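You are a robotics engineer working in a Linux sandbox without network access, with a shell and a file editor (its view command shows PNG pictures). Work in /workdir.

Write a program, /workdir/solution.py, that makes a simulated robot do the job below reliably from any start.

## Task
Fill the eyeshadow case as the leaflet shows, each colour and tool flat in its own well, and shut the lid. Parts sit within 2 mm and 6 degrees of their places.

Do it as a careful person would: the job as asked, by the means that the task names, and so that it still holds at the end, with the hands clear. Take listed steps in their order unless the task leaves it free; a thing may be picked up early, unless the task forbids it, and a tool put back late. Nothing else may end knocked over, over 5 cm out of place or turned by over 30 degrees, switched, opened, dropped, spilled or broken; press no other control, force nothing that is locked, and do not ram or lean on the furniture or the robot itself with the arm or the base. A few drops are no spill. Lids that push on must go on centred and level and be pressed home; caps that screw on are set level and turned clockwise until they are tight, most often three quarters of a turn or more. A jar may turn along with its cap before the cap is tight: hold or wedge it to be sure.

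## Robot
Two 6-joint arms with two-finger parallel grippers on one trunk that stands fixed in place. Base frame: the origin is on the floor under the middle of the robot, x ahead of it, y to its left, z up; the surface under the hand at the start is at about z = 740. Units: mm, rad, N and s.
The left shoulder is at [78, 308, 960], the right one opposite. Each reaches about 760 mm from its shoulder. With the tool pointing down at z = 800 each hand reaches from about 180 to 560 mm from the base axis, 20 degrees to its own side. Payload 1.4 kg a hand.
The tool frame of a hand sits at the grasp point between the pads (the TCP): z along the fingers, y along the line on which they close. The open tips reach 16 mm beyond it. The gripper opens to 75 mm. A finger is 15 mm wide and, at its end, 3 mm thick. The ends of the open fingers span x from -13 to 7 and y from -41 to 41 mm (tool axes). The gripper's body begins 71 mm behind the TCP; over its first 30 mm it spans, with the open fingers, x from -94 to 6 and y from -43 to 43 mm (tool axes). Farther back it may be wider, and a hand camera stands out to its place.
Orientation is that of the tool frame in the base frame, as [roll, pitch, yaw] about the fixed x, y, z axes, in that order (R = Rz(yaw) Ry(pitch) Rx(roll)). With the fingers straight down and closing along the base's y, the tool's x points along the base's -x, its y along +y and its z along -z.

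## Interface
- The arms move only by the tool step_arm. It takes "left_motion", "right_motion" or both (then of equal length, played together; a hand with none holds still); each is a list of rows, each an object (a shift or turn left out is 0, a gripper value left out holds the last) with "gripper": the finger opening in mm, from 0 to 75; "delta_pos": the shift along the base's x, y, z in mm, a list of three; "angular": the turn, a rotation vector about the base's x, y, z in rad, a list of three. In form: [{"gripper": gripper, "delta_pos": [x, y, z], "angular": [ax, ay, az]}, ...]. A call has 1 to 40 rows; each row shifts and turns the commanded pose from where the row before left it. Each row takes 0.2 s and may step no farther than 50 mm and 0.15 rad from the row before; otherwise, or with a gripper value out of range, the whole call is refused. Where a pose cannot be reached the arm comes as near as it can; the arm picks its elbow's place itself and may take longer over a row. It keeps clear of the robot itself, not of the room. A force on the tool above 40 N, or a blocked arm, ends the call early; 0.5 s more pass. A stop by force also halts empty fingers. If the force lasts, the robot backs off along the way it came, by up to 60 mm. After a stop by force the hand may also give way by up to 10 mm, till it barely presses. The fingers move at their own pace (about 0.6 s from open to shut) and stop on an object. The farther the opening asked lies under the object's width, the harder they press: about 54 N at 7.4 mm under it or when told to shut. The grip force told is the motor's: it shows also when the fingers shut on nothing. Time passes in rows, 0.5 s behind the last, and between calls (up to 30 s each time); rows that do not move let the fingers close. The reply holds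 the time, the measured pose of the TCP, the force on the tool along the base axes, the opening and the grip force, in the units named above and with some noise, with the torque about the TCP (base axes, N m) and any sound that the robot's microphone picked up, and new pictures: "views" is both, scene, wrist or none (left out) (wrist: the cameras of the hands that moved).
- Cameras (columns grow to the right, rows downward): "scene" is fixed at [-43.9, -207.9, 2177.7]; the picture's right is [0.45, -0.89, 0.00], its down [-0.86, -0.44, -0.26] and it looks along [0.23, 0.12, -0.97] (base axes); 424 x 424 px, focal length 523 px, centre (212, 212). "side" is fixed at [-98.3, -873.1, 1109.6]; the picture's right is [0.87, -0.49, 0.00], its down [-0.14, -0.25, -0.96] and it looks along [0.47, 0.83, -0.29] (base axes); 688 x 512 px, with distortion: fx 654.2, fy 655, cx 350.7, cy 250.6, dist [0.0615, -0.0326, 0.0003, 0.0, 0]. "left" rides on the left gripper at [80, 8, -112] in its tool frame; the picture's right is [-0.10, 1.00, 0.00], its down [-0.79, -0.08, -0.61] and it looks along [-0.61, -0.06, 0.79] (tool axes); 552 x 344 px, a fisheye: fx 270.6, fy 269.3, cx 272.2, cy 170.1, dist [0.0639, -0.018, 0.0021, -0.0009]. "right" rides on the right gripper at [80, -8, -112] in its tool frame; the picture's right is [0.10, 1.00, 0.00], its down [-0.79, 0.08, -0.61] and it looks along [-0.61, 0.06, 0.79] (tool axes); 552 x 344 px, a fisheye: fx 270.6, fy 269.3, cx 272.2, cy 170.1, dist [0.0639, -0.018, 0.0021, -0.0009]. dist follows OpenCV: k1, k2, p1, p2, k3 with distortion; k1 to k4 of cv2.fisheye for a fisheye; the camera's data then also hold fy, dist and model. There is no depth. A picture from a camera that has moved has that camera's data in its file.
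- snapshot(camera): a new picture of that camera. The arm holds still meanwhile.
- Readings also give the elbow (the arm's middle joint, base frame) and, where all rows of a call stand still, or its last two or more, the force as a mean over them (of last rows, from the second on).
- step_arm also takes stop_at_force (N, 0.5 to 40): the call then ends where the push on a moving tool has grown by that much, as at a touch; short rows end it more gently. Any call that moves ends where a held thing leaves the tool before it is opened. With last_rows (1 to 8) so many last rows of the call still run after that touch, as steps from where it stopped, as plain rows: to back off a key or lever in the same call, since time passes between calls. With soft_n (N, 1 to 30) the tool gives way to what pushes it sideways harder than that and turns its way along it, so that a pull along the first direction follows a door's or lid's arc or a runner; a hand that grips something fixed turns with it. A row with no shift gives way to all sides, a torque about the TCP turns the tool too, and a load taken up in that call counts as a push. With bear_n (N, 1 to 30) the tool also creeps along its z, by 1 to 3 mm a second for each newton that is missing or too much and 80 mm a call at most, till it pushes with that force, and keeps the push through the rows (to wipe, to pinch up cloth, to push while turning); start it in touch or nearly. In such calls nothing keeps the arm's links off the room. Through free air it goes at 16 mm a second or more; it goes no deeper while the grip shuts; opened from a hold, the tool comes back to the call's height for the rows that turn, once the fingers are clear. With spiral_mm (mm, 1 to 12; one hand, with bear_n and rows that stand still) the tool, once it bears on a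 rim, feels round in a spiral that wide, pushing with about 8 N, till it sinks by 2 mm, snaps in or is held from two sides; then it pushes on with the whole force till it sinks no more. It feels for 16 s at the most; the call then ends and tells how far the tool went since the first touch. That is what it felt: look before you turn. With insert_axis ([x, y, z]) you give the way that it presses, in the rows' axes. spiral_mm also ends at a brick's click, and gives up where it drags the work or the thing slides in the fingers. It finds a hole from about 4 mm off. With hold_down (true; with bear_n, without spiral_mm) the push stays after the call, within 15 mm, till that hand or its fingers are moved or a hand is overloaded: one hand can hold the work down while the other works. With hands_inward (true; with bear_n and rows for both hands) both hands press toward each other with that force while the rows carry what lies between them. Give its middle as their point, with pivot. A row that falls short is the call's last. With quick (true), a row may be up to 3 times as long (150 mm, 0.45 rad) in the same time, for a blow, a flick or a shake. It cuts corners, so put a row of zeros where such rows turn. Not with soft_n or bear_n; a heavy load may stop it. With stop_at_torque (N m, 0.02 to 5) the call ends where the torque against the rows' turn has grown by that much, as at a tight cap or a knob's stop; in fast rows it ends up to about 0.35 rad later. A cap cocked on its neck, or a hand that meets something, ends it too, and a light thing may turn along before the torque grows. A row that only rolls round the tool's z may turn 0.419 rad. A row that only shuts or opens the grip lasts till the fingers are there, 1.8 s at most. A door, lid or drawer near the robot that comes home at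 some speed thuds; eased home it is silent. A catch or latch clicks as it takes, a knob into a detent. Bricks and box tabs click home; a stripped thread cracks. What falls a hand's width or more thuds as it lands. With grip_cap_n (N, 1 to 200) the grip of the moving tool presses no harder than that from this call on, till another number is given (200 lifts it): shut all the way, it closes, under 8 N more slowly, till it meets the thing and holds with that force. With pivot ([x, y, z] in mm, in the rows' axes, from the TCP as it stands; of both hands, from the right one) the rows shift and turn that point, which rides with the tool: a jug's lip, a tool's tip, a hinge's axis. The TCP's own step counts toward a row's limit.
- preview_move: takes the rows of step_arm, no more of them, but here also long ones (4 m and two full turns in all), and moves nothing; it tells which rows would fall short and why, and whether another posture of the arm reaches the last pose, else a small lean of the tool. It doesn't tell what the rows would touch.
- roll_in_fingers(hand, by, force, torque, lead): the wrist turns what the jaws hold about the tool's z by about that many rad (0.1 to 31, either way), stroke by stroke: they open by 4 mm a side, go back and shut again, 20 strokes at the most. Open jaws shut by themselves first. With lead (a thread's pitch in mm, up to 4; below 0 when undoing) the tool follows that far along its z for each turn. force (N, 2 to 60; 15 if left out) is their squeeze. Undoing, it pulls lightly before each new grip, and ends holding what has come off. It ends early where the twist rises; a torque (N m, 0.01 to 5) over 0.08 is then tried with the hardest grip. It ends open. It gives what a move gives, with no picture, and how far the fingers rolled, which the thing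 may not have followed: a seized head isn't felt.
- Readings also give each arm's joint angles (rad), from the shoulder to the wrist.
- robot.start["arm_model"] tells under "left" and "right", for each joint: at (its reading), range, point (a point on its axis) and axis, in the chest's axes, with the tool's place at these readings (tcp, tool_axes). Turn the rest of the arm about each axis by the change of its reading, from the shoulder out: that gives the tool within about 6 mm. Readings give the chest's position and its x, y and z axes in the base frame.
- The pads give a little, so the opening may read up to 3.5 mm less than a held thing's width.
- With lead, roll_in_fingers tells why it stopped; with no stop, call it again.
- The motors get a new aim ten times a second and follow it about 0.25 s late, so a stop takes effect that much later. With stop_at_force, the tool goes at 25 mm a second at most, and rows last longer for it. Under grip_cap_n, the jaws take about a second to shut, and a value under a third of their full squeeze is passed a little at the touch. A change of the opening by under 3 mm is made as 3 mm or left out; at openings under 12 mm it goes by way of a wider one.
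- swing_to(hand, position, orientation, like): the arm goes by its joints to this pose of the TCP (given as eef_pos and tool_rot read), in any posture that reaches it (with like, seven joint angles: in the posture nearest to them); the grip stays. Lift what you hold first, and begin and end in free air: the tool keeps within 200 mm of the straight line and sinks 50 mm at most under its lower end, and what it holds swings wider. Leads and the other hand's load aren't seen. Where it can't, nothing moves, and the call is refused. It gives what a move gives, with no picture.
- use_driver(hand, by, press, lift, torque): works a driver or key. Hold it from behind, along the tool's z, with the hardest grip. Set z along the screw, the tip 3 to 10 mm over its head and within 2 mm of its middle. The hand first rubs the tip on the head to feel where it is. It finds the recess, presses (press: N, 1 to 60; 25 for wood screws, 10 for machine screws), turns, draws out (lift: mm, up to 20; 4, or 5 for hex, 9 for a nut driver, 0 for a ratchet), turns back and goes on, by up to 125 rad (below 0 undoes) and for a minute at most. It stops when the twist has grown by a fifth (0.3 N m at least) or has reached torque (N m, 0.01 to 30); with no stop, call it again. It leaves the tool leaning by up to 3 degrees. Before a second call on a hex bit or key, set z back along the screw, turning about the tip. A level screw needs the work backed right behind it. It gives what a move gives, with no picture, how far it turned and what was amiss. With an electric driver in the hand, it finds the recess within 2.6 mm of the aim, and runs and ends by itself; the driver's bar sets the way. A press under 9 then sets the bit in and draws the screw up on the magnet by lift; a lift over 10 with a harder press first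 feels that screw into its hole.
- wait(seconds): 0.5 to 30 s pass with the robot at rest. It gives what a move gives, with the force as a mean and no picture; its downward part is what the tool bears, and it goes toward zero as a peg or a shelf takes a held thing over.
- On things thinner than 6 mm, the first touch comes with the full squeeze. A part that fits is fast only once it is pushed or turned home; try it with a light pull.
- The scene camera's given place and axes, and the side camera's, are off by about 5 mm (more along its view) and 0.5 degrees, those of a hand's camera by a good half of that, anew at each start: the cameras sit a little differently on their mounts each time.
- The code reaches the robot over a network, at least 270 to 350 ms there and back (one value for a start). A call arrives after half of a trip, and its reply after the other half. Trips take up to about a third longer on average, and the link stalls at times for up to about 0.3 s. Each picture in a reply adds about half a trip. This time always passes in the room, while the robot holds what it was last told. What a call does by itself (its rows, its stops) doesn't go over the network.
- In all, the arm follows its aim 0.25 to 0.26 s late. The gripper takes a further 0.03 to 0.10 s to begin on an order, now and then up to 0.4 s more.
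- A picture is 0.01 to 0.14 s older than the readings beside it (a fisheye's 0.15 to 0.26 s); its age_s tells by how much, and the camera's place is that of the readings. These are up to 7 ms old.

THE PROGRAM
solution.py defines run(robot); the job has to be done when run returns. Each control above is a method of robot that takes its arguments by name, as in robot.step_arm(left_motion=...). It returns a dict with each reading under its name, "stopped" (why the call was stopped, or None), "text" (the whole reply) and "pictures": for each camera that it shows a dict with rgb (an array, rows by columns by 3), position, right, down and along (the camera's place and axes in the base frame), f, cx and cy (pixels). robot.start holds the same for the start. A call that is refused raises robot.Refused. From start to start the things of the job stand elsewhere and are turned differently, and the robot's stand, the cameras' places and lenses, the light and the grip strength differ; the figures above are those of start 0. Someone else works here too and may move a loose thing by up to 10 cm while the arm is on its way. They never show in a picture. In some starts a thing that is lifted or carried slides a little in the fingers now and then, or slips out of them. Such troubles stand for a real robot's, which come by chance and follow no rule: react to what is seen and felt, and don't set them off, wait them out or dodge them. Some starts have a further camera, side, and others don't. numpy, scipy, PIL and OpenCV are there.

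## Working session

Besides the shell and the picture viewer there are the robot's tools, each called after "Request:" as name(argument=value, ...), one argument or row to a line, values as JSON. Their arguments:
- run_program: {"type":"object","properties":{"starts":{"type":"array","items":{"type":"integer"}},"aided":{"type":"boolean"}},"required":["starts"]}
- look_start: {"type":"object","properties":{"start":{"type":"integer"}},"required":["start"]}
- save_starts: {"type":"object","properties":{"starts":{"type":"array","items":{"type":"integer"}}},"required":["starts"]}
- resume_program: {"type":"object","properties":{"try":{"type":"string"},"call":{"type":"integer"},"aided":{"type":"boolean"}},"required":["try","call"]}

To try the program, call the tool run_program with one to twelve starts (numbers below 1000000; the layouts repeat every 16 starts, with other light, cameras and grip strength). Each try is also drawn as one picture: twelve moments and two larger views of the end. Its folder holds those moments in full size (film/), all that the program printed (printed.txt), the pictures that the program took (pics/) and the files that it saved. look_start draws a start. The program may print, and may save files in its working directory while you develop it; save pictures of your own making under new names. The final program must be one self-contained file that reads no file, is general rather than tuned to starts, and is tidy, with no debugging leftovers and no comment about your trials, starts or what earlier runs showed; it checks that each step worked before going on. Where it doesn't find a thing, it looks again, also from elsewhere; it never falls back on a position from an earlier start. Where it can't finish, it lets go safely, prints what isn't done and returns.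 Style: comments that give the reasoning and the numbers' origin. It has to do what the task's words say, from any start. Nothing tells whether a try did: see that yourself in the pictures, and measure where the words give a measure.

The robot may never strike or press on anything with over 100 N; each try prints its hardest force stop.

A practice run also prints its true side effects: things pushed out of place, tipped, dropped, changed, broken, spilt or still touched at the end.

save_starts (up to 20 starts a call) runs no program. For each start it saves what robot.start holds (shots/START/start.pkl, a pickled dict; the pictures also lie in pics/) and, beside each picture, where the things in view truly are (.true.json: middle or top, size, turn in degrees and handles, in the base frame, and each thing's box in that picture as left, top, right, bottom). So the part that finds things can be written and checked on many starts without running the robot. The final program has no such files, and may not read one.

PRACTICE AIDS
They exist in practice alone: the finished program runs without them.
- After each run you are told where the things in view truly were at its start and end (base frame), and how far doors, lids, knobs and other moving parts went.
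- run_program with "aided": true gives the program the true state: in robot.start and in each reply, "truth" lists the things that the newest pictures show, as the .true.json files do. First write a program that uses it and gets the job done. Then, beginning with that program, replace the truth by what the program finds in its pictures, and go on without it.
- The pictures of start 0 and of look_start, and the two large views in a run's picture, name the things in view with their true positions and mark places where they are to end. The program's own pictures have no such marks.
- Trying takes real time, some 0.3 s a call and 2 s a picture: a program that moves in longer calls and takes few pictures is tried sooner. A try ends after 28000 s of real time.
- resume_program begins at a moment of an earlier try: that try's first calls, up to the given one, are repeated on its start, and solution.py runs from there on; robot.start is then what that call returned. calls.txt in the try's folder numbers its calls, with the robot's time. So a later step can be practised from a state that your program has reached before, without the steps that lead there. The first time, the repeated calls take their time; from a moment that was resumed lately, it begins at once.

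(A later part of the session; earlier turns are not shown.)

Request:
run_program(
  starts=[112,113,114,115,116,117,119,121,122,124,125,127],
  aided=true,
)

```text
start 112: the program ran to its end; ended at 2072 s after 783 calls; force stops 0; side effects: none; picture: runs/038_start112/film.png
truly, at the start (base frame, mm): white eyeshadow pan middle [409.0, 74.0, 756.0], turned -85.0 degrees; yellow eyeshadow pan middle [584.0, 82.0, 756.0], turned 83.0 degrees; orange eyeshadow pan middle [306.0, 136.0, 756.0], turned -116.0 degrees; red eyeshadow pan middle [473.0, 132.0, 756.0], turned -11.0 degrees; pink eyeshadow pan middle [459.0, 210.0, 756.0], turned -121.0 degrees; purple eyeshadow pan middle [583.0, 199.0, 756.0], turned 98.0 degrees; green eyeshadow pan middle [473.0, 74.0, 756.0], turned 26.0 degrees; teal eyeshadow pan middle [361.0, 93.0, 756.0], turned 172.0 degrees; blue eyeshadow pan middle [288.0, 212.0, 756.0], turned 119.0 degrees; grey eyeshadow pan middle [548.0, 154.0, 756.0], turned 86.0 degrees; brown eyeshadow pan middle [271.0, 28.0, 751.0], turned 13.0 degrees; black eyeshadow pan middle [409.0, 170.0, 756.0], turned -106.0 degrees; deep pearl pan middle [290.0, -457.0, 754.0], turned 44.0 degrees; deep champagne pan middle [358.0, -453.0, 755.0], turned 158.0 degrees; deep rose pan middle [351.0, -350.0, 756.0], turned 84.0 degrees; deep bronze pan middle [447.0, -443.0, 756.0], turned -169.0 degrees
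truly, at the end (base frame, mm): white eyeshadow pan middle [403.0, -3.0, 760.0], turned -138.0 degrees; yellow eyeshadow pan middle [402.0, -45.0, 760.0], turned 60.0 degrees; orange eyeshadow pan middle [403.0, -87.0, 760.0], turned -131.0 degrees; red eyeshadow pan middle [403.0, -129.0, 760.0], turned -40.0 degrees; pink eyeshadow pan middle [403.0, -171.0, 760.0], turned -161.0 degrees; purple eyeshadow pan middle [403.0, -213.0, 760.0], turned 53.0 degrees; green eyeshadow pan middle [359.0, -3.0, 760.0], turned 53.0 degrees; teal eyeshadow pan middle [360.0, -45.0, 760.0], turned 158.0 degrees; blue eyeshadow pan middle [360.0, -87.0, 760.0], turned 102.0 degrees; grey eyeshadow pan middle [360.0, -129.0, 760.0], turned 48.0 degrees; brown eyeshadow pan middle [359.0, -170.0, 760.0], turned 34.0 degrees; black eyeshadow pan middle [360.0, -213.0, 760.0], turned 136.0 degrees; deep pearl pan middle [445.0, -13.0, 760.0], turned 90.0 degrees; deep champagne pan middle [446.0, -76.0, 760.0], turned -89.0 degrees; deep rose pan middle [446.0, -140.0, 760.0], turned 90.0 degrees; deep bronze pan middle [446.0, -203.0, 760.0], turned -90.0 degrees
The case is filled and shut.

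start 113: the program ran to its end; ended at 2150 s after 756 calls; force stops 0; side effects: none; picture: runs/038_start113/film.png
truly, at the start (base frame, mm): white eyeshadow pan middle [409.0, 74.0, 756.0], turned -85.0 degrees; yellow eyeshadow pan middle [537.0, 190.0, 756.0], turned 63.0 degrees; orange eyeshadow pan middle [412.0, 239.0, 751.0], turned -77.0 degrees; red eyeshadow pan middle [473.0, 132.0, 756.0], turned -11.0 degrees; pink eyeshadow pan middle [585.0, 236.0, 752.0], turned -179.0 degrees; purple eyeshadow pan middle [700.0, 130.0, 745.0], turned 60.0 degrees; green eyeshadow pan middle [473.0, 74.0, 756.0], turned 26.0 degrees; teal eyeshadow pan middle [293.0, 79.0, 756.0], turned 80.0 degrees; blue eyeshadow pan middle [338.0, 240.0, 751.0], turned 105.0 degrees; grey eyeshadow pan middle [589.0, 52.0, 756.0], turned -122.0 degrees; brown eyeshadow pan middle [363.0, 194.0, 756.0], turned -105.0 degrees; black eyeshadow pan middle [290.0, 128.0, 756.0], turned 22.0 degrees; deep pearl pan middle [424.0, -288.0, 756.0], turned -67.0 degrees; deep champagne pan middle [415.0, -457.0, 752.0], turned -177.0 degrees; deep rose pan middle [421.0, -364.0, 756.0], turned -177.0 degrees; deep bronze pan middle [269.0, -287.0, 754.0], turned 91.0 degrees
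truly, at the end (base frame, mm): white eyeshadow pan middle [403.0, 3.0, 760.0], turned -108.0 degrees; yellow eyeshadow pan middle [402.0, -39.0, 760.0], turned -44.0 degrees; orange eyeshadow pan middle [401.0, -81.0, 760.0], turned 164.0 degrees; red eyeshadow pan middle [400.0, -123.0, 760.0], turned -41.0 degrees; pink eyeshadow pan middle [399.0, -165.0, 760.0], turned -135.0 degrees; purple eyeshadow pan middle [398.0, -207.0, 760.0], turned -45.0 degrees; green eyeshadow pan middle [360.0, 5.0, 760.0], turned 31.0 degrees; teal eyeshadow pan middle [359.0, -38.0, 760.0], turned 75.0 degrees; blue eyeshadow pan middle [358.0, -80.0, 760.0], turned -19.0 degrees; grey eyeshadow pan middle [357.0, -122.0, 760.0], turned -113.0 degrees; brown eyeshadow pan middle [356.0, -164.0, 760.0], turned -144.0 degrees; black eyeshadow pan middle [355.0, -206.0, 760.0], turned -34.0 degrees; deep pearl pan middle [446.0, -8.0, 760.0], turned -92.0 degrees; deep champagne pan middle [445.0, -71.0, 760.0], turned -92.0 degrees; deep rose pan middle [443.0, -134.0, 760.0], turned -92.0 degrees; deep bronze pan middle [441.0, -198.0, 760.0], turned 89.0 degrees
The case is filled and shut.

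start 114: the program ran to its end; ended at 1843 s after 678 calls; force stops 0; side effects: none; picture: runs/038_start114/film.png
truly, at the start (base frame, mm): white eyeshadow pan middle [603.0, 341.0, 750.0], turned 63.0 degrees; yellow eyeshadow pan middle [759.0, 239.0, 745.0], turned 172.0 degrees; orange eyeshadow pan middle [505.0, 337.0, 752.0], turned -97.0 degrees; red eyeshadow pan middle [348.0, 259.0, 756.0], turned -107.0 degrees; pink eyeshadow pan middle [520.0, 173.0, 756.0], turned 110.0 degrees; purple eyeshadow pan middle [641.0, 157.0, 756.0], turned -179.0 degrees; green eyeshadow pan middle [324.0, 166.0, 752.0], turned 165.0 degrees; teal eyeshadow pan middle [513.0, 239.0, 756.0], turned 62.0 degrees; blue eyeshadow pan middle [439.0, 329.0, 756.0], turned -113.0 degrees; grey eyeshadow pan middle [628.0, 209.0, 756.0], turned 43.0 degrees; brown eyeshadow pan middle [406.0, 270.0, 756.0], turned -134.0 degrees; black eyeshadow pan middle [459.0, 232.0, 756.0], turned -122.0 degrees; deep pearl pan middle [482.0, -278.0, 756.0], turned 173.0 degrees; deep champagne pan middle [490.0, -331.0, 756.0], turned -11.0 degrees; deep rose pan middle [407.0, -279.0, 756.0], turned 72.0 degrees; deep bronze pan middle [321.0, -23.0, 753.0], turned -180.0 degrees
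truly, at the end (base frame, mm): white eyeshadow pan middle [451.0, 96.0, 760.0], turned 28.0 degrees; yellow eyeshadow pan middle [451.0, 55.0, 760.0], turned 160.0 degrees; orange eyeshadow pan middle [451.0, 13.0, 760.0], turned 91.0 degrees; red eyeshadow pan middle [450.0, -29.0, 760.0], turned -162.0 degrees; pink eyeshadow pan middle [450.0, -72.0, 760.0], turned 81.0 degrees; purple eyeshadow pan middle [450.0, -113.0, 760.0], turned 177.0 degrees; green eyeshadow pan middle [408.0, 97.0, 760.0], turned -174.0 degrees; teal eyeshadow pan middle [408.0, 55.0, 760.0], turned 34.0 degrees; blue eyeshadow pan middle [408.0, 13.0, 760.0], turned -113.0 degrees; grey eyeshadow pan middle [407.0, -29.0, 760.0], turned 11.0 degrees; brown eyeshadow pan middle [407.0, -71.0, 760.0], turned -176.0 degrees; black eyeshadow pan middle [407.0, -113.0, 760.0], turned -163.0 degrees; deep pearl pan middle [494.0, 86.0, 760.0], turned -90.0 degrees; deep champagne pan middle [493.0, 23.0, 760.0], turned 90.0 degrees; deep rose pan middle [493.0, -40.0, 760.0], turned 90.0 degrees; deep bronze pan middle [492.0, -103.0, 760.0], turned -91.0 degrees
The case is filled and shut.

start 115: the program ran to its end; ended at 1830 s after 663 calls; force stops 0; side effects: none; picture: runs/038_start115/film.png
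truly, at the start (base frame, mm): white eyeshadow pan middle [225.0, 60.0, 753.0], turned 155.0 degrees; yellow eyeshadow pan middle [622.0, 208.0, 745.0], turned -6.0 degrees; orange eyeshadow pan middle [239.0, 178.0, 756.0], turned -39.0 degrees; red eyeshadow pan middle [444.0, 171.0, 756.0], turned -93.0 degrees; pink eyeshadow pan middle [338.0, 183.0, 756.0], turned 20.0 degrees; purple eyeshadow pan middle [484.0, 247.0, 756.0], turned -125.0 degrees; green eyeshadow pan middle [429.0, 236.0, 756.0], turned 46.0 degrees; teal eyeshadow pan middle [421.0, 104.0, 756.0], turned -91.0 degrees; blue eyeshadow pan middle [377.0, 291.0, 753.0], turned 4.0 degrees; grey eyeshadow pan middle [557.0, 249.0, 756.0], turned 128.0 degrees; brown eyeshadow pan middle [303.0, 261.0, 756.0], turned -176.0 degrees; black eyeshadow pan middle [225.0, 288.0, 751.0], turned 6.0 degrees; deep pearl pan middle [255.0, -371.0, 756.0], turned -165.0 degrees; deep champagne pan middle [349.0, -395.0, 756.0], turned 80.0 degrees; deep rose pan middle [238.0, -243.0, 756.0], turned -131.0 degrees; deep bronze pan middle [220.0, -98.0, 753.0], turned -129.0 degrees
truly, at the end (base frame, mm): white eyeshadow pan middle [352.0, 48.0, 760.0], turned -149.0 degrees; yellow eyeshadow pan middle [351.0, 6.0, 760.0], turned -57.0 degrees; orange eyeshadow pan middle [351.0, -36.0, 760.0], turned -55.0 degrees; red eyeshadow pan middle [351.0, -78.0, 760.0], turned -127.0 degrees; pink eyeshadow pan middle [351.0, -120.0, 760.0], turned -13.0 degrees; purple eyeshadow pan middle [351.0, -162.0, 760.0], turned -176.0 degrees; green eyeshadow pan middle [309.0, 48.0, 760.0], turned 12.0 degrees; teal eyeshadow pan middle [308.0, 6.0, 760.0], turned -37.0 degrees; blue eyeshadow pan middle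 [308.0, -36.0, 760.0], turned 40.0 degrees; grey eyeshadow pan middle [308.0, -78.0, 760.0], turned 63.0 degrees; brown eyeshadow pan middle [307.0, -120.0, 760.0], turned -136.0 degrees; black eyeshadow pan middle [308.0, -162.0, 760.0], turned 34.0 degrees; deep pearl pan middle [394.0, 37.0, 760.0], turned -90.0 degrees; deep champagne pan middle [394.0, -26.0, 760.0], turned 89.0 degrees; deep rose pan middle [394.0, -89.0, 760.0], turned -90.0 degrees; deep bronze pan middle [394.0, -152.0, 760.0], turned 90.0 degrees
The case is filled and shut.

start 116: the program ran to its end; ended at 1507 s after 567 calls; force stops 0; side effects: none; picture: runs/038_start116/film.png
truly, at the start (base frame, mm): white eyeshadow pan middle [240.0, 226.0, 756.0], turned -120.0 degrees; yellow eyeshadow pan middle [543.0, 291.0, 756.0], turned -30.0 degrees; orange eyeshadow pan middle [309.0, 252.0, 756.0], turned -35.0 degrees; red eyeshadow pan middle [373.0, 315.0, 756.0], turned -110.0 degrees; pink eyeshadow pan middle [225.0, 152.0, 753.0], turned -86.0 degrees; purple eyeshadow pan middle [463.0, 238.0, 756.0], turned -54.0 degrees; green eyeshadow pan middle [225.0, 308.0, 753.0], turned 50.0 degrees; teal eyeshadow pan middle [325.0, 328.0, 756.0], turned 115.0 degrees; blue eyeshadow pan middle [372.0, 268.0, 756.0], turned -117.0 degrees; grey eyeshadow pan middle [598.0, 264.0, 745.0], turned -164.0 degrees; brown eyeshadow pan middle [352.0, 167.0, 756.0], turned 14.0 degrees; black eyeshadow pan middle [367.0, 215.0, 756.0], turned 46.0 degrees; deep pearl pan middle [236.0, -343.0, 756.0], turned 69.0 degrees; deep champagne pan middle [287.0, -334.0, 756.0], turned -96.0 degrees; deep rose pan middle [403.0, -358.0, 753.0], turned 12.0 degrees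; deep bronze pan middle [385.0, -207.0, 756.0], turned -96.0 degrees
truly, at the end (base frame, mm): white eyeshadow pan middle [352.0, 96.0, 760.0], turned -101.0 degrees; yellow eyeshadow pan middle [351.0, 54.0, 760.0], turned -114.0 degrees; orange eyeshadow pan middle [352.0, 12.0, 760.0], turned -69.0 degrees; red eyeshadow pan middle [352.0, -29.0, 760.0], turned -161.0 degrees; pink eyeshadow pan middle [352.0, -71.0, 760.0], turned -146.0 degrees; purple eyeshadow pan middle [351.0, -114.0, 760.0], turned -100.0 degrees; green eyeshadow pan middle [309.0, 97.0, 760.0], turned 92.0 degrees; teal eyeshadow pan middle [308.0, 55.0, 760.0], turned 25.0 degrees; blue eyeshadow pan middle [309.0, 12.0, 760.0], turned -160.0 degrees; grey eyeshadow pan middle [308.0, -29.0, 760.0], turned 146.0 degrees; brown eyeshadow pan middle [309.0, -71.0, 760.0], turned -17.0 degrees; black eyeshadow pan middle [308.0, -114.0, 760.0], turned 3.0 degrees; deep pearl pan middle [394.0, 86.0, 760.0], turned 90.0 degrees; deep champagne pan middle [394.0, 23.0, 760.0], turned -90.0 degrees; deep rose pan middle [395.0, -40.0, 760.0], turned 90.0 degrees; deep bronze pan middle [394.0, -104.0, 760.0], turned -90.0 degrees
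The case is filled and shut.

start 117: the program ran to its end; ended at 2177 s after 790 calls; force stops 0; side effects: none; picture: runs/038_start117/film.png
truly, at the start (base frame, mm): white eyeshadow pan middle [571.0, 154.0, 756.0], turned -175.0 degrees; yellow eyeshadow pan middle [655.0, 252.0, 756.0], turned 148.0 degrees; orange eyeshadow pan middle [601.0, 286.0, 752.0], turned -72.0 degrees; red eyeshadow pan middle [531.0, 206.0, 756.0], turned 126.0 degrees; pink eyeshadow pan middle [524.0, 257.0, 756.0], turned -170.0 degrees; purple eyeshadow pan middle [639.0, 165.0, 756.0], turned 141.0 degrees; green eyeshadow pan middle [558.0, 107.0, 756.0], turned 72.0 degrees; teal eyeshadow pan middle [425.0, 244.0, 756.0], turned 3.0 degrees; blue eyeshadow pan middle [370.0, 151.0, 751.0], turned -4.0 degrees; grey eyeshadow pan middle [601.0, 229.0, 756.0], turned -30.0 degrees; brown eyeshadow pan middle [458.0, 196.0, 756.0], turned 146.0 degrees; black eyeshadow pan middle [375.0, 241.0, 753.0], turned -95.0 degrees; deep pearl pan middle [406.0, -356.0, 756.0], turned -61.0 degrees; deep champagne pan middle [524.0, -378.0, 756.0], turned -123.0 degrees; deep rose pan middle [411.0, -298.0, 756.0], turned 0.0 degrees; deep bronze pan middle [372.0, -99.0, 753.0], turned -62.0 degrees
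truly, at the end (base frame, mm): white eyeshadow pan middle [500.0, 49.0, 760.0], turned 158.0 degrees; yellow eyeshadow pan middle [500.0, 6.0, 760.0], turned 101.0 degrees; orange eyeshadow pan middle [500.0, -36.0, 760.0], turned -138.0 degrees; red eyeshadow pan middle [500.0, -78.0, 760.0], turned 97.0 degrees; pink eyeshadow pan middle [498.0, -120.0, 760.0], turned -169.0 degrees; purple eyeshadow pan middle [499.0, -162.0, 760.0], turned 122.0 degrees; green eyeshadow pan middle [458.0, 49.0, 760.0], turned 92.0 degrees; teal eyeshadow pan middle [457.0, 7.0, 760.0], turned -25.0 degrees; blue eyeshadow pan middle [457.0, -35.0, 760.0], turned -35.0 degrees; grey eyeshadow pan middle [456.0, -77.0, 760.0], turned -64.0 degrees; brown eyeshadow pan middle [456.0, -119.0, 760.0], turned 114.0 degrees; black eyeshadow pan middle [455.0, -161.0, 760.0], turned -171.0 degrees; deep pearl pan middle [544.0, 37.0, 760.0], turned -91.0 degrees; deep champagne pan middle [543.0, -26.0, 760.0], turned -91.0 degrees; deep rose pan middle [542.0, -89.0, 760.0], turned 89.0 degrees; deep bronze pan middle [541.0, -152.0, 760.0], turned 89.0 degrees
The case is filled and shut.

start 119: the program ran to its end; ended at 3701 s after 1323 calls; force stops 0; side effects: none; picture: runs/038_start119/film.png
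truly, at the start (base frame, mm): white eyeshadow pan middle [296.0, 100.0, 756.0], turned -65.0 degrees; yellow eyeshadow pan middle [525.0, 125.0, 756.0], turned -137.0 degrees; orange eyeshadow pan middle [272.0, 52.0, 751.0], turned -68.0 degrees; red eyeshadow pan middle [398.0, 77.0, 756.0], turned 138.0 degrees; pink eyeshadow pan middle [274.0, -2.0, 752.0], turned 105.0 degrees; purple eyeshadow pan middle [537.0, 200.0, 756.0], turned -144.0 degrees; green eyeshadow pan middle [473.0, 74.0, 756.0], turned 26.0 degrees; teal eyeshadow pan middle [275.0, 162.0, 753.0], turned 127.0 degrees; blue eyeshadow pan middle [473.0, 190.0, 756.0], turned -48.0 degrees; grey eyeshadow pan middle [593.0, 119.0, 756.0], turned 29.0 degrees; brown eyeshadow pan middle [294.0, 237.0, 752.0], turned 153.0 degrees; black eyeshadow pan middle [370.0, 225.0, 756.0], turned -150.0 degrees; deep pearl pan middle [340.0, -340.0, 756.0], turned -80.0 degrees; deep champagne pan middle [322.0, -416.0, 756.0], turned -105.0 degrees; deep rose pan middle [274.0, -97.0, 754.0], turned 104.0 degrees; deep bronze pan middle [401.0, -290.0, 756.0], turned -56.0 degrees
truly, at the end (base frame, mm): white eyeshadow pan middle [401.0, -2.0, 760.0], turned -19.0 degrees; yellow eyeshadow pan middle [400.0, -44.0, 760.0], turned -84.0 degrees; orange eyeshadow pan middle [400.0, -86.0, 760.0], turned -29.0 degrees; red eyeshadow pan middle [400.0, -127.0, 760.0], turned 119.0 degrees; pink eyeshadow pan middle [400.0, -170.0, 760.0], turned 116.0 degrees; purple eyeshadow pan middle [400.0, -212.0, 760.0], turned 170.0 degrees; green eyeshadow pan middle [358.0, -1.0, 760.0], turned 8.0 degrees; teal eyeshadow pan middle [357.0, -44.0, 760.0], turned 161.0 degrees; blue eyeshadow pan middle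 [358.0, -85.0, 760.0], turned -87.0 degrees; grey eyeshadow pan middle [357.0, -127.0, 760.0], turned 15.0 degrees; brown eyeshadow pan middle [357.0, -169.0, 760.0], turned -26.0 degrees; black eyeshadow pan middle [300.0, -208.0, 762.0], turned -126.0 degrees; deep pearl pan middle [443.0, -11.0, 760.0], turned -90.0 degrees; deep champagne pan middle [443.0, -75.0, 760.0], turned -91.0 degrees; deep rose pan middle [443.0, -138.0, 760.0], turned -90.0 degrees; deep bronze pan middle [443.0, -201.0, 760.0], turned 90.0 degrees
The black has to wait: the black is not to be seen.
The applicator has to wait: the applicator does not go into its well.
cap

start 121: the program ran to its end; ended at 1643 s after 634 calls; force stops 0; side effects: none; picture: runs/038_start121/film.png
truly, at the start (base frame, mm): white eyeshadow pan middle [409.0, 74.0, 756.0], turned -85.0 degrees; yellow eyeshadow pan middle [683.0, 174.0, 745.0], turned -12.0 degrees; orange eyeshadow pan middle [504.0, 228.0, 756.0], turned -158.0 degrees; red eyeshadow pan middle [292.0, 167.0, 756.0], turned 142.0 degrees; pink eyeshadow pan middle [412.0, 224.0, 756.0], turned -162.0 degrees; purple eyeshadow pan middle [621.0, 212.0, 750.0], turned 72.0 degrees; green eyeshadow pan middle [473.0, 74.0, 756.0], turned 26.0 degrees; teal eyeshadow pan middle [344.0, 225.0, 756.0], turned -75.0 degrees; blue eyeshadow pan middle [464.0, 126.0, 756.0], turned -70.0 degrees; grey eyeshadow pan middle [592.0, 139.0, 756.0], turned 92.0 degrees; brown eyeshadow pan middle [269.0, 49.0, 751.0], turned 132.0 degrees; black eyeshadow pan middle [333.0, 66.0, 756.0], turned -110.0 degrees; deep pearl pan middle [277.0, -319.0, 755.0], turned -5.0 degrees; deep champagne pan middle [394.0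, -461.0, 753.0], turned 119.0 degrees; deep rose pan middle [342.0, -379.0, 756.0], turned -74.0 degrees; deep bronze pan middle [275.0, -452.0, 754.0], turned 41.0 degrees
truly, at the end (base frame, mm): white eyeshadow pan middle [402.0, -1.0, 760.0], turned -64.0 degrees; yellow eyeshadow pan middle [403.0, -44.0, 760.0], turned 31.0 degrees; orange eyeshadow pan middle [403.0, -86.0, 760.0], turned 164.0 degrees; red eyeshadow pan middle [403.0, -128.0, 760.0], turned 151.0 degrees; pink eyeshadow pan middle [403.0, -170.0, 760.0], turned 157.0 degrees; purple eyeshadow pan middle [403.0, -212.0, 760.0], turned -8.0 degrees; green eyeshadow pan middle [359.0, -2.0, 760.0], turned 30.0 degrees; teal eyeshadow pan middle [360.0, -44.0, 760.0], turned -109.0 degrees; blue eyeshadow pan middle [359.0, -86.0, 760.0], turned -9.0 degrees; grey eyeshadow pan middle [360.0, -128.0, 760.0], turned 54.0 degrees; brown eyeshadow pan middle [360.0, -170.0, 760.0], turned 43.0 degrees; black eyeshadow pan middle [360.0, -212.0, 760.0], turned -167.0 degrees; deep pearl pan middle [445.0, -11.0, 760.0], turned 90.0 degrees; deep champagne pan middle [446.0, -75.0, 760.0], turned -89.0 degrees; deep rose pan middle [446.0, -138.0, 760.0], turned -90.0 degrees; deep bronze pan middle [446.0, -201.0, 760.0], turned 90.0 degrees
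The case is filled and shut.

start 122: the program ran to its end; ended at 3701 s after 1206 calls; force stops 0; side effects: none; picture: runs/038_start122/film.png
truly, at the start (base frame, mm): white eyeshadow pan middle [374.0, 237.0, 751.0], turned 88.0 degrees; yellow eyeshadow pan middle [691.0, 83.0, 756.0], turned -31.0 degrees; orange eyeshadow pan middle [370.0, 61.0, 753.0], turned -93.0 degrees; red eyeshadow pan middle [533.0, 239.0, 751.0], turned 92.0 degrees; pink eyeshadow pan middle [370.0, 189.0, 754.0], turned -90.0 degrees; purple eyeshadow pan middle [746.0, 201.0, 745.0], turned -125.0 degrees; green eyeshadow pan middle [510.0, 124.0, 756.0], turned -103.0 degrees; teal eyeshadow pan middle [562.0, 95.0, 756.0], turned 41.0 degrees; blue eyeshadow pan middle [460.0, 114.0, 756.0], turned 95.0 degrees; grey eyeshadow pan middle [620.0, 95.0, 756.0], turned -91.0 degrees; brown eyeshadow pan middle [453.0, 241.0, 750.0], turned 104.0 degrees; black eyeshadow pan middle [353.0, 111.0, 744.0], turned 82.0 degrees; deep pearl pan middle [464.0, -513.0, 744.0], turned 0.0 degrees; deep champagne pan middle [580.0, -432.0, 756.0], turned 168.0 degrees; deep rose pan middle [389.0, -381.0, 756.0], turned -101.0 degrees; deep bronze pan middle [517.0, -329.0, 756.0], turned 16.0 degrees
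truly, at the end (base frame, mm): white eyeshadow pan middle [501.0, -4.0, 760.0], turned -159.0 degrees; yellow eyeshadow pan middle [501.0, -46.0, 760.0], turned -49.0 degrees; orange eyeshadow pan middle [370.0, 61.0, 753.0], turned -93.0 degrees; red eyeshadow pan middle [501.0, -130.0, 760.0], turned -42.0 degrees; pink eyeshadow pan middle [501.0, -172.0, 760.0], turned 139.0 degrees; purple eyeshadow pan middle [501.0, -214.0, 760.0], turned -175.0 degrees; green eyeshadow pan middle [458.0, -4.0, 760.0], turned -119.0 degrees; teal eyeshadow pan middle [458.0, -46.0, 760.0], turned 67.0 degrees; blue eyeshadow pan middle [458.0, -89.0, 760.0], turned 73.0 degrees; grey eyeshadow pan middle [458.0, -130.0, 760.0], turned -126.0 degrees; brown eyeshadow pan middle [458.0, -172.0, 760.0], turned -42.0 degrees; black eyeshadow pan middle [458.0, -214.0, 760.0], turned -158.0 degrees; deep pearl pan middle [543.0, -14.0, 760.0], turned 90.0 degrees; deep champagne pan middle [543.0, -78.0, 760.0], turned -90.0 degrees; deep rose pan middle [544.0, -141.0, 760.0], turned -90.0 degrees; deep bronze pan middle [544.0, -204.0, 760.0], turned 90.0 degrees
The orange has to wait: the orange is not to be seen.
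The orange has to wait: the orange is not to be seen.
cap

start 124: the program ran to its end; ended at 1621 s after 622 calls; force stops 0; side effects: none; picture: runs/038_start124/film.png
truly, at the start (base frame, mm): white eyeshadow pan middle [402.0, 188.0, 756.0], turned 113.0 degrees; yellow eyeshadow pan middle [528.0, 218.0, 756.0], turned 9.0 degrees; orange eyeshadow pan middle [452.0, 185.0, 756.0], turned 34.0 degrees; red eyeshadow pan middle [355.0, 250.0, 756.0], turned 63.0 degrees; pink eyeshadow pan middle [351.0, 193.0, 756.0], turned -135.0 degrees; purple eyeshadow pan middle [537.0, 124.0, 756.0], turned 137.0 degrees; green eyeshadow pan middle [473.0, 124.0, 756.0], turned 26.0 degrees; teal eyeshadow pan middle [283.0, 198.0, 756.0], turned -172.0 degrees; blue eyeshadow pan middle [450.0, 290.0, 751.0], turned -129.0 degrees; grey eyeshadow pan middle [594.0, 193.0, 756.0], turned 14.0 degrees; brown eyeshadow pan middle [304.0, 114.0, 756.0], turned -86.0 degrees; black eyeshadow pan middle [365.0, 110.0, 756.0], turned -100.0 degrees; deep pearl pan middle [480.0, -393.0, 756.0], turned 4.0 degrees; deep champagne pan middle [438.0, -254.0, 756.0], turned -105.0 degrees; deep rose pan middle [319.0, -403.0, 756.0], turned -115.0 degrees; deep bronze pan middle [385.0, -407.0, 754.0], turned 76.0 degrees
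truly, at the end (base frame, mm): white eyeshadow pan middle [400.0, 47.0, 760.0], turned 94.0 degrees; yellow eyeshadow pan middle [400.0, 5.0, 760.0], turned 21.0 degrees; orange eyeshadow pan middle [400.0, -37.0, 760.0], turned 5.0 degrees; red eyeshadow pan middle [400.0, -79.0, 760.0], turned 23.0 degrees; pink eyeshadow pan middle [400.0, -121.0, 760.0], turned 101.0 degrees; purple eyeshadow pan middle [400.0, -162.0, 760.0], turned 86.0 degrees; green eyeshadow pan middle [357.0, 47.0, 760.0], turned 27.0 degrees; teal eyeshadow pan middle [357.0, 5.0, 760.0], turned -178.0 degrees; blue eyeshadow pan middle [357.0, -37.0, 760.0], turned -62.0 degrees; grey eyeshadow pan middle [357.0, -78.0, 760.0], turned -27.0 degrees; brown eyeshadow pan middle [357.0, -121.0, 760.0], turned -84.0 degrees; black eyeshadow pan middle [357.0, -163.0, 760.0], turned -125.0 degrees; deep pearl pan middle [443.0, 37.0, 760.0], turned 90.0 degrees; deep champagne pan middle [443.0, -26.0, 760.0], turned -90.0 degrees; deep rose pan middle [443.0, -89.0, 760.0], turned 90.0 degrees; deep bronze pan middle [443.0, -153.0, 760.0], turned -90.0 degrees
The case is filled and shut.

start 125: the program ran to its end; ended at 2255 s after 808 calls; force stops 0; side effects: none; picture: runs/038_start125/film.png
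truly, at the start (base frame, mm): white eyeshadow pan middle [459.0, 24.0, 756.0], turned -85.0 degrees; yellow eyeshadow pan middle [627.0, 141.0, 756.0], turned -108.0 degrees; orange eyeshadow pan middle [346.0, 148.0, 756.0], turned -131.0 degrees; red eyeshadow pan middle [493.0, 151.0, 756.0], turned 13.0 degrees; pink eyeshadow pan middle [402.0, 85.0, 756.0], turned -147.0 degrees; purple eyeshadow pan middle [621.0, 27.0, 756.0], turned 82.0 degrees; green eyeshadow pan middle [518.0, 76.0, 756.0], turned 112.0 degrees; teal eyeshadow pan middle [402.0, 155.0, 756.0], turned -52.0 degrees; blue eyeshadow pan middle [549.0, 188.0, 751.0], turned -178.0 degrees; grey eyeshadow pan middle [722.0, 95.0, 745.0], turned 52.0 degrees; brown eyeshadow pan middle [407.0, 38.0, 756.0], turned -89.0 degrees; black eyeshadow pan middle [347.0, 65.0, 756.0], turned -102.0 degrees; deep pearl pan middle [427.0, -441.0, 756.0], turned -161.0 degrees; deep champagne pan middle [389.0, -504.0, 755.0], turned 168.0 degrees; deep rose pan middle [331.0, -437.0, 756.0], turned 2.0 degrees; deep bronze pan middle [469.0, -339.0, 756.0], turned -135.0 degrees
truly, at the end (base frame, mm): white eyeshadow pan middle [453.0, -52.0, 760.0], turned -28.0 degrees; yellow eyeshadow pan middle [453.0, -94.0, 760.0], turned -137.0 degrees; orange eyeshadow pan middle [453.0, -137.0, 760.0], turned -146.0 degrees; red eyeshadow pan middle [453.0, -178.0, 760.0], turned -18.0 degrees; pink eyeshadow pan middle [452.0, -220.0, 760.0], turned 179.0 degrees; purple eyeshadow pan middle [452.0, -262.0, 760.0], turned 71.0 degrees; green eyeshadow pan middle [410.0, -52.0, 760.0], turned 93.0 degrees; teal eyeshadow pan middle [410.0, -94.0, 760.0], turned -77.0 degrees; blue eyeshadow pan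 middle [410.0, -136.0, 760.0], turned 17.0 degrees; grey eyeshadow pan middle [410.0, -178.0, 760.0], turned -78.0 degrees; brown eyeshadow pan middle [409.0, -221.0, 760.0], turned -120.0 degrees; black eyeshadow pan middle [410.0, -262.0, 760.0], turned -147.0 degrees; deep pearl pan middle [496.0, -62.0, 760.0], turned -90.0 degrees; deep champagne pan middle [496.0, -126.0, 760.0], turned -90.0 degrees; deep rose pan middle [495.0, -189.0, 760.0], turned 90.0 degrees; deep bronze pan middle [495.0, -252.0, 760.0], turned -90.0 degrees
The case is filled and shut.

start 127: the program ran to its end; ended at 1929 s after 702 calls; force stops 0; side effects: none; picture: runs/038_start127/film.png
truly, at the start (base frame, mm): white eyeshadow pan middle [285.0, 167.0, 756.0], turned 96.0 degrees; yellow eyeshadow pan middle [557.0, 214.0, 756.0], turned 57.0 degrees; orange eyeshadow pan middle [221.0, -80.0, 751.0], turned -106.0 degrees; red eyeshadow pan middle [254.0, 260.0, 756.0], turned -90.0 degrees; pink eyeshadow pan middle [406.0, 230.0, 756.0], turned -141.0 degrees; purple eyeshadow pan middle [506.0, 189.0, 756.0], turned -30.0 degrees; green eyeshadow pan middle [345.0, 289.0, 751.0], turned 88.0 degrees; teal eyeshadow pan middle [337.0, 181.0, 756.0], turned -175.0 degrees; blue eyeshadow pan middle [490.0, 289.0, 751.0], turned -112.0 degrees; grey eyeshadow pan middle [540.0, 139.0, 756.0], turned -159.0 degrees; brown eyeshadow pan middle [240.0, 102.0, 756.0], turned -1.0 degrees; black eyeshadow pan middle [234.0, 151.0, 756.0], turned -113.0 degrees; deep pearl pan middle [226.0, -307.0, 755.0], turned -64.0 degrees; deep champagne pan middle [360.0, -270.0, 756.0], turned -4.0 degrees; deep rose pan middle [243.0, -236.0, 756.0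], turned 97.0 degrees; deep bronze pan middle [381.0, -406.0, 753.0], turned 172.0 degrees
truly, at the end (base frame, mm): white eyeshadow pan middle [351.0, 47.0, 760.0], turned 84.0 degrees; yellow eyeshadow pan middle [351.0, 5.0, 760.0], turned 20.0 degrees; orange eyeshadow pan middle [351.0, -38.0, 760.0], turned -113.0 degrees; red eyeshadow pan middle [351.0, -80.0, 760.0], turned 133.0 degrees; pink eyeshadow pan middle [351.0, -122.0, 760.0], turned 175.0 degrees; purple eyeshadow pan middle [352.0, -164.0, 760.0], turned -74.0 degrees; green eyeshadow pan middle [308.0, 46.0, 760.0], turned 123.0 degrees; teal eyeshadow pan middle [308.0, 5.0, 760.0], turned 157.0 degrees; blue eyeshadow pan middle [308.0, -37.0, 760.0], turned -132.0 degrees; grey eyeshadow pan middle [308.0, -79.0, 760.0], turned 160.0 degrees; brown eyeshadow pan middle [308.0, -122.0, 760.0], turned 77.0 degrees; black eyeshadow pan middle [308.0, -163.0, 760.0], turned -63.0 degrees; deep pearl pan middle [394.0, 37.0, 760.0], turned -90.0 degrees; deep champagne pan middle [394.0, -27.0, 760.0], turned 90.0 degrees; deep rose pan middle [394.0, -90.0, 760.0], turned 90.0 degrees; deep bronze pan middle [394.0, -153.0, 760.0], turned -90.0 degrees
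The case is filled and shut.
```

```bash
cd /workdir; python3 dev/an.py 038 119 122 | cut -c1-260; echo; for s in 112 113 114 115 116 117 121 124 125 127; do python3 dev/an.py 038 $s | head -4 | cut -c1-90 | tr '\n' ' '; echo; done
```

```text
turna  98snr*trCP
appli  92sn |75r*r*trCPn |91rtrrrCEsd??
brush  53sn |112rtrrCEsdd??
penci  58sn |135rtrrCEsddd??
pearl  115sn |178rtrrCEsd??
champ  47sn |199rtrrCEsd??
rose  148sn |224r*r*rrrrn |236l*l*rCPn |252rtrrrrCEsd?
bronz  56sn |274rrnrtrrCEsd?
white  73sn |304ltrrCEsdd?
grey  80sn |325ltrrrrC(NH)n |337ltbrrCEsd?
yello  57sn |356ltrrrCEsddd?
orang  91sn |382l*l*rCPn |396ltrrrCEsdd?
red  53sn |418ltrrrrCEsdd?
pink  98sn |442l*l*rCPn |457rtrrrCEsd?
purpl  50sn |478ltrrrCEsd?
green  45sn |498ltrrCEsd?
teal  115sn |523l*l*rCPn |539ltrrCEsdd?
blue  43sn |560ltrrCEsd?
brown  111sn |580l*l*rCPn |596rtrrrrCEssdd?
black FAILED 745sn |622ltrrCEssssdd???-n |658rrCEsssssdEsssssdd??-n
appli FAILED 795s??(CHECK)??(CHECK)??(CHECK)??(CHECK)??(CHECK)??(CHECK)??(CHECK)??(CHECK)??(CHECK)??(CHECK)??(CHECK)??(CHECK)??(CHECK)??(CHECK)??(CHECK)??(CHECK)??(CHECK)??(CHECK)n |900rtrr(STOPPED)C(NH)n |912rtrrC(NH)n |922ltrrrC(NH)n |935ltrrC(case)(case)(ca
brush  30sn |1141???
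penci  19sn |1149??
pearl  117sn |1168rrCEssdddsdd?
champ  64sn |1197rrC(NH)n |1205rrCEsd?
rose  50sn |1224rrCEssdd?
bronz  25sn |1250?
white  133sn |1260rrC(STOPPED)(NH)n |1279rrCEssd?
grey  42sn |1297rrCEsdd?
yello  17sn |1319?
 CAP 13sn
1323 3700 END cpu 663.46
turnb  114snr*trrrCP
appli  63sn |76rtrrCEsdd??
brush  58sn |99rtrrrrCEsd??
penci  52sn |122rtrrCEsdd??
pearl  58sn |145rtrrrCEssddd?
champ  90sn |178rtrrrrCEsddd?
rose  43sn |203rtrrCEsd?
bronz  41sn |221rtrrCEsd?
white  161sn |260l*l*rCPn |277ltrrCEsdd?
grey  102sn |297l*l*tbrCPn |316rtrrrCEsd?
yello  204sn |347l*l*SSn |361l*l*tbrrCPn |378ltrrCEsdd?
orang FAILED 937sn |513Ml*l*tbrrCPn
red  110sn |674l*l*rCPn |689rtrrrrCEsd?
pink  107sn |713l*l*rCPn |728rtrrrrCEsd?
purpl  317sn |753X*X*SSn |766X*X*SSSSSSn |779X*X*SSn |795X*X*SSn |809l*l*tbrCPn |826rtrrCEsd?
green  53sn |846ltrrrCEsdd?
teal  50sn |868ltrrCEsdd?
blue  55sn |892ltrrrCEsd?
brown  113sn |916l*l*rCPn |932rtrrrrrCEsdd?
black  153sn |960l*l*brCPn |975rtrrrrrn |989rtrrrrCEsdd?
orang FAILED 504s?????????????????????n
 CAP 170s??????????????????????n
1206 3700 END cpu 742.43

turnb  98snr*trCP appli  56sn |71rtrrCEsddd?? brush  93sn |98r*r*trCPn |113rtrrrCEsd?? penci  55sn |137rtrrCEsd?? 
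turnp  99snr*trCP appli  63sn |75rtrrCEsdd?? brush  63sn |100rtrrrrCEsdd?? penci  64sn |128rtrrCEsddd?? 
turnp  91snr*trCP appli  63sn |73rtrrrCEsd?? brush  50sn |95rtrrrCEsd?? penci  52sn |117rtrrCEsdd?? 
turna  98snr*trCP appli  96sn |73r*r*trCPn |89rtrrrrCEsd?? brush  125sn |114rtrrCEsddd??-n |141rrCEsd?? penci  59sn |159rtrrCEsddd?? 
turna  113snr*trrrrr appli  66sn |79rtrrCEsd?? brush  55sn |100rtrrrrCEsd?? penci  58sn |124rtrrrCEsd?? 
turnp  60snX* appli  80sn |61r*rnrtrrCEssd?? brush  64sn |89rtrrrrrCEsd?? penci  55sn |113rtrrCEsddd?? 
turnb  99snr*trCP appli  56sn |71rtrrCEsdd?? brush  67sn |97rtrrCEsddd?? penci  49sn |122rtrrCEsd?? 
turnb  96snr*trCP appli  58sn |74rtrrrCEsd?? brush  106sn |98r*r*trrCPn |115rtrrCEsddd?? penci  57sn |140rtrrrCEsddd?? 
turnb  107snr*trrCP appli  54sn |72rtrrCEsdd?? brush  57sn |95rtrrCEsdd??? penci  58sn |120rtrrrrCEsdd?? 
turnp  103snr*trCP appli  53sn |75rtrrCEsd?? brush  59sn |96rtrrrrCEsd?? penci  62sn |123rtrrCEsdd?? 
```

```bash
cd /workdir; awk '$1>=620 && $1<=712' runs/038_start119/log.txt | grep -v "  settle" | cut -c1-200 | head -130
```

```text
622 1659 note ((black -21 337 1 0 1.9))
622 1659 found black [-20.81 336.61   1.35] [ 0. -0.  1.] -7.60 True 1.89
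622 1659 plan black 2.35 (left (0 21) 0.44) True
624 1664 sight [-20.81 336.61   1.35] [-0.25  1.81 -0.  ] [-0.02  0.48 -0.  ] 1.00 -0.44
625 1669 touch [-0.55 -1.13 -4.49]
625 1669 sight [-21.06 338.41   1.35] [ 3.21 -0.92  0.  ] [-0.03  0.43  0.  ] 1.00 -0.10
626 1670 sight [-17.85 337.49   1.35] [-2.9  -0.86 -0.  ] [ 0.17  0.61 -0.  ] 0.96 -0.27
626 1670 round it [-1.    0.43 -4.47]
627 1673 round it [ 0.04  0.45 -0.75]
628 1675 closed 25.80 41.00
629 1676 held [ 0.17  0.12 12.87] [-0.37  0.05 -0.93] moved [ 3.34 -0.7   0.03] [-2.85  1.27  0.02] grow 0.06 1.00
632 1684 trim [-2.27  1.76  0.25  0.76  0.11  0.05 -0.12  0.61 -0.14] 0.80
632 1684 held [ 0.05  0.05 12.61] [-0.36  0.05 -0.93] moved [0.05 0.06 0.28] [ 0.18  2.8  -0.98] grow 0.08 0.97
632 1684 entry black 2.83 4.73 [0.28 0.96 0.  ] 19.00
633 1687    off [-3.89] -1.18 2.42 sunk 0 [ 0.11 -0.15  0.17] tips 3.62
634 1690    off [-6.76] -4.12 2.39 sunk 0 [-0.49 -0.48  0.13] tips 3.44
635 1693    off [-7.65] -3.25 4.39 sunk 0 [-0.9  -0.88  0.26] tips 5.30
636 1697    off [-4.61] 0.81 1.28 sunk 0 [-0.63 -0.62  0.18] tips 2.29
637 1700    off [4.76] 0.48 -0.41 sunk 1.67 [ 0.49 -0.76  0.69] tips -1.00
638 1701 trim [-0.37  2.58 -0.05  0.52  0.06  0.01 -0.23  0.26 -0.08] 0.89
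638 1701 held [ 0.09  0.05 12.53] [-0.36  0.04 -0.93] moved [0.06 0.07 0.04] [ 0.59  2.2  -0.76] grow 0.03 1.00
638 1701    off [-0.81] -0.81 -0.37 sunk 0.75 [ 0.14 -1.24  0.88] tips -0.11
639 1704    off [1.75] -0.68 -0.42 sunk 1.48 [ 0.46 -1.11  0.91] tips -0.82
640 1705 trim [-0.59  1.15 -0.12  0.29  0.02 -0.01 -0.29  0.12 -0.06] 0.83
640 1705 held [ 0.15  0.06 12.46] [-0.36  0.04 -0.93] moved [0.08 0.08 0.02] [ 0.57  2.17 -0.75] grow 0.01 1.00
640 1705    off [-1.46] -1.68 -0.40 sunk 0.79 [ 0.33 -1.1   0.96] tips -0.13
643 1711 trim [ 0.94 -1.27  0.36  1.18  0.21  0.12  0.19  0.57 -0.09] 0.90
643 1711 sits? black 1 3.20 [ 0.74 -0.02  1.37] [-2.8   6.23] -0.31 0.96
646 1716 trim [-1.04 -2.58  0.87  0.92  0.16  0.09  0.14  0.17 -0.07] 0.83
646 1716 sits? black 2 2.97 [0.71 0.62 1.37] [-1.74  5.71] -0.01 1.00
648 1721 trim [-22.45  -1.56   0.15   0.91   0.1   -0.    -0.53   0.8   -0.06] 0.81
648 1721 sits? black no outline
648 1721 NOT SEATED black
650 1732 note ((red 12 -17 9 0 1.7) (teal -30 66 9 0 3.7) (pink 12 -58 9 0 1.6) (green -29 108 9 0 2.1) (brown -31 -58 9 0 2.5) (purple 12 -100 9 0 1.4) (metal -30 -16 9 0 4.1) (blue -29 25 9 1 2.6) (
652 1746 note ((blue -31 21 9 0 1.7) (metal -31 -20 9 0 4.6) (orange 11 21 9 0 2.7) (red 11 -20 9 0 3.1) (teal -31 63 9 0 2.2) (yellow 11 62 9 0 1.6) (brown -36 -58 16 67 4.4) (purple 11 -104 9 0 1.7)
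656 1762 note ((red 10 -18 9 0 1.6) (brown -32 -59 9 0 1.4) (purple 10 -100 9 0 1.4) (black -32 -100 10 6 2.1) (bronze 57 -96 1 0 3.1) (rose 52 -29 8 0 1.7) (pink 10 -59 9 0 1.9))
658 1768 note ((rose 45 -30 9 0 1.8) (metal -36 -19 9 0 4.5) (pink 5 -60 9 0 1.6) (purple 5 -101 9 0 1.6) (brown -36 -60 9 0 1.4) (red 6 -19 9 0 2.0) (bronze 46 -91 9 0 1.4))
658 1768 found black [ -34.21 -102.24    7.76] [-0.03  0.08  1.  ] 0.00 False 1.21
658 1768 plan black 2.95 (right (0 14) 0.66) True
660 1777 trim [-5.51  1.09 -1.83 -0.64 -0.1  -0.12 -0.48  0.38 -0.01] 0.77
660 1777 sight [ -34.21 -102.24    7.76] [ 2.72 -1.36  0.05] [-0.85 -0.31  0.  ] 1.00 -0.33
661 1780 round it [-1.32  1.08  0.39]
662 1782 closed 25.50 30.70
663 1784 held [ 3.72  0.02 12.45] [-0.24  0.01 -0.97] moved [-0.49  0.22 -0.  ] [-0.36 -0.03 -0.01] grow -0.24 1.00
666 1792 trim [-5.72  0.74 -0.5  -0.25 -0.06 -0.08 -0.38  0.16  0.01] 0.64
666 1792 held [ 3.77  0.13 12.58] [-0.22  0.02 -0.97] moved [-0.13 -0.04 -0.13] [ 0.8  -0.89  0.2 ] grow -0.18 1.00
666 1792 entry black 1.58 7.03 [0.03 1.   0.  ] 13.00
667 1796    off [-6.5] -1.95 7.00 sunk 0 [-0.6  -0.54  0.09] tips 10.61
668 1799    off [-7.02] -2.28 4.65 sunk 0 [-1.54 -0.73  0.11] tips 8.19
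669 1803    off [-4.87] 0.23 4.50 sunk 0 [-1.26 -0.4  -0.18] tips 7.98
670 1806    off [-3.66] -1.51 4.48 sunk 0 [-1.07 -0.74  0.04] tips 8.09
671 1810    off [-4.69] 1.39 4.36 sunk 0 [-1.08 -0.35  0.03] tips 7.85
673 1813 trim [-0.98 -0.48 -0.26 -0.06 -0.02 -0.02 -0.14 -0.03 -0.  ] 0.67
673 1813 held [ 4.32  0.06 15.31] [-0.18  0.   -0.98] moved [-0.14 -0.59 -2.72] [ 2.69 -0.09 -0.06] grow 0.61 0.58
673 1813 entry black 1.07 9.59 [0.02 1.   0.  ] 13.00
674 1816    off [-5.11] -0.25 2.51 sunk 0 [-0.32 -0.19  0.01] tips 8.51
675 1819    off [-4.41] -0.75 2.33 sunk 0 [-0.38 -0.2   0.01] tips 8.32
676 1822    off [-4.27] -0.40 2.36 sunk 0 [-0.5  -0.31  0.02] tips 8.29
677 1826    off [-4.] -0.85 2.24 sunk 0 [-0.42 -0.46  0.02] tips 8.15
678 1829    off [-4.16] -0.13 1.92 sunk 0 [-0.73 -0.41  0.25] tips 7.79
679 1832    off [-0.72] -0.29 2.33 sunk 0 [ 0.04 -0.32  0.34] tips 8.35
680 1833 trim [-1.17  0.93  0.43 -0.04 -0.   -0.01 -0.    0.09  0.02] 0.65
680 1833 held [ 4.43  0.06 15.35] [-0.16 -0.   -0.99] moved [-0.06 -0.11 -0.03] [ 0.72  0.24 -0.05] grow 0.50 0.58
680 1833    off [-1.59] -0.81 2.29 sunk 0 [ 0.77 -0.01  0.02] tips 8.35
681 1836    off [1.2] 0.12 2.65 sunk 0 [1.31 0.36 0.06] tips 8.83
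682 1838 trim [-0.36  0.26 -0.1  -0.01 -0.   -0.    0.01  0.04 -0.  ] 0.64
682 1838 held [ 4.37  0.09 15.36] [-0.15 -0.01 -0.99] moved [-0.09  0.06 -0.01] [ 0.57  0.27 -0.06] grow 0.47 0.59
682 1838    off [1.3] -0.15 2.58 sunk 0 [1.9  0.39 0.12] tips 8.77
685 1843 trim [-0.03 -0.96  0.07 -0.02 -0.01 -0.01 -0.06 -0.06  0.  ] 0.64
685 1843 sits? black no outline
688 1851 trim [ 6.72 -0.34  1.27 -1.26 -0.13 -0.06 -0.05  0.   -0.01] 0.82
688 1851 sits? black no outline
688 1851 NOT SEATED black
690 1858 note ((pearl 45 87 9 0 2.7) (pink 4 -65 9 0 1.6) (purple 4 -106 9 0 1.6) (champagne 43 29 11 21 3.4) (rose 44 -45 9 17 2.9) (applicator -69 80 9 0 1.7) (brush -69 -2 9 0 3.9) (pencil -71 -85 
692 1869 note ((yellow -2 58 9 0 3.3) (orange -2 18 9 0 2.5) (green -42 100 9 0 2.5) (teal -42 58 9 0 3.0) (pearl 53 96 1 0 2.2) (pink -3 -63 9 0 1.9) (brown -38 -62 6 2 1.7) (blue -43 18 9 0 2.3) (re
694 1877 note ((bronze 47 -101 9 0 2.4) (pencil -69 -87 9 0 4.0))
696 1886 note ((brown -31 -61 9 0 2.4) (blue -30 23 9 0 2.6) (teal -31 65 9 0 4.9) (pink 12 -62 9 0 1.3) (yellow 13 63 9 1 4.0) (green -29 106 10 3 3.0) (rose 51 -28 3 0 2.4) (champagne 52 37 3 1 1.7)
698 1896 note ((pink 12 -64 9 0 2.5) (champagne 53 46 2 1 2.7) (rose 53 -20 2 0 2.1) (bronze 53 -86 2 0 1.9))
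700 1907 note ((pink 12 -52 13 100 4.8) (champagne 54 35 10 2 2.2) (pencil -64 -77 12 5 2.5))
702 1916 note ((applicator -68 93 15 9 1.4))
704 1922 note ((yellow 11 66 9 0 2.0) (applicator -68 90 14 8 1.3) (pencil -68 -74 13 7 3.1))
706 1931 note ()
709 1941 note ((brown -41 -70 9 0 4.7))
712 1952 note ((champagne 396 544 -6 12 4.3))
```

```bash
cd /workdir; cat dev/sv.py
```

```text
from lib import *
# sv.py run_start calls... [z=zoom] [c=x0,y0,x1,y1] [p=x,y,z marker]
run=sys.argv[1]; r,get,calls=loadrun(run); o=dict(a.split('=') for a in sys.argv[2:] if '=' in a); z=float(o.get('z',1)); x0,y0,x1,y1=map(int,o.get('c','0,0,552,344').split(',')); ims=[]
for c in [int(a) for a in sys.argv[2:] if '=' not in a]:
    c=min(k for k in calls if k>=c); a,v=get(c,False); im=gam(v.rgb,z)
    if 'p' in o: dots(im,v.pixel(np.array(list(map(float,o['p'].split(','))))+ROUND.edge[::2,0]),z)
    im=im[int(y0*z):int(y1*z),int(x0*z):int(x1*z)].copy(); cv2.putText(im,str(c),(4,14),0,.5,(255,0,0)); ims.append(im)
n=int(o.get('n',2)); ims+=[ims[0]*0]*(-len(ims)%n)
cv2.imwrite('/workdir/v/a.png',np.vstack([np.hstack(ims[k:k+n]) for k in range(0,len(ims),n)])[...,::-1])
```

```bash
cd /workdir/dev; python3 sv.py 038_start119 632 638 640 643 646 648 650 652 656 658 660 663 666 673 680 685 688 690 n=3
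```

```text
(no output)
```

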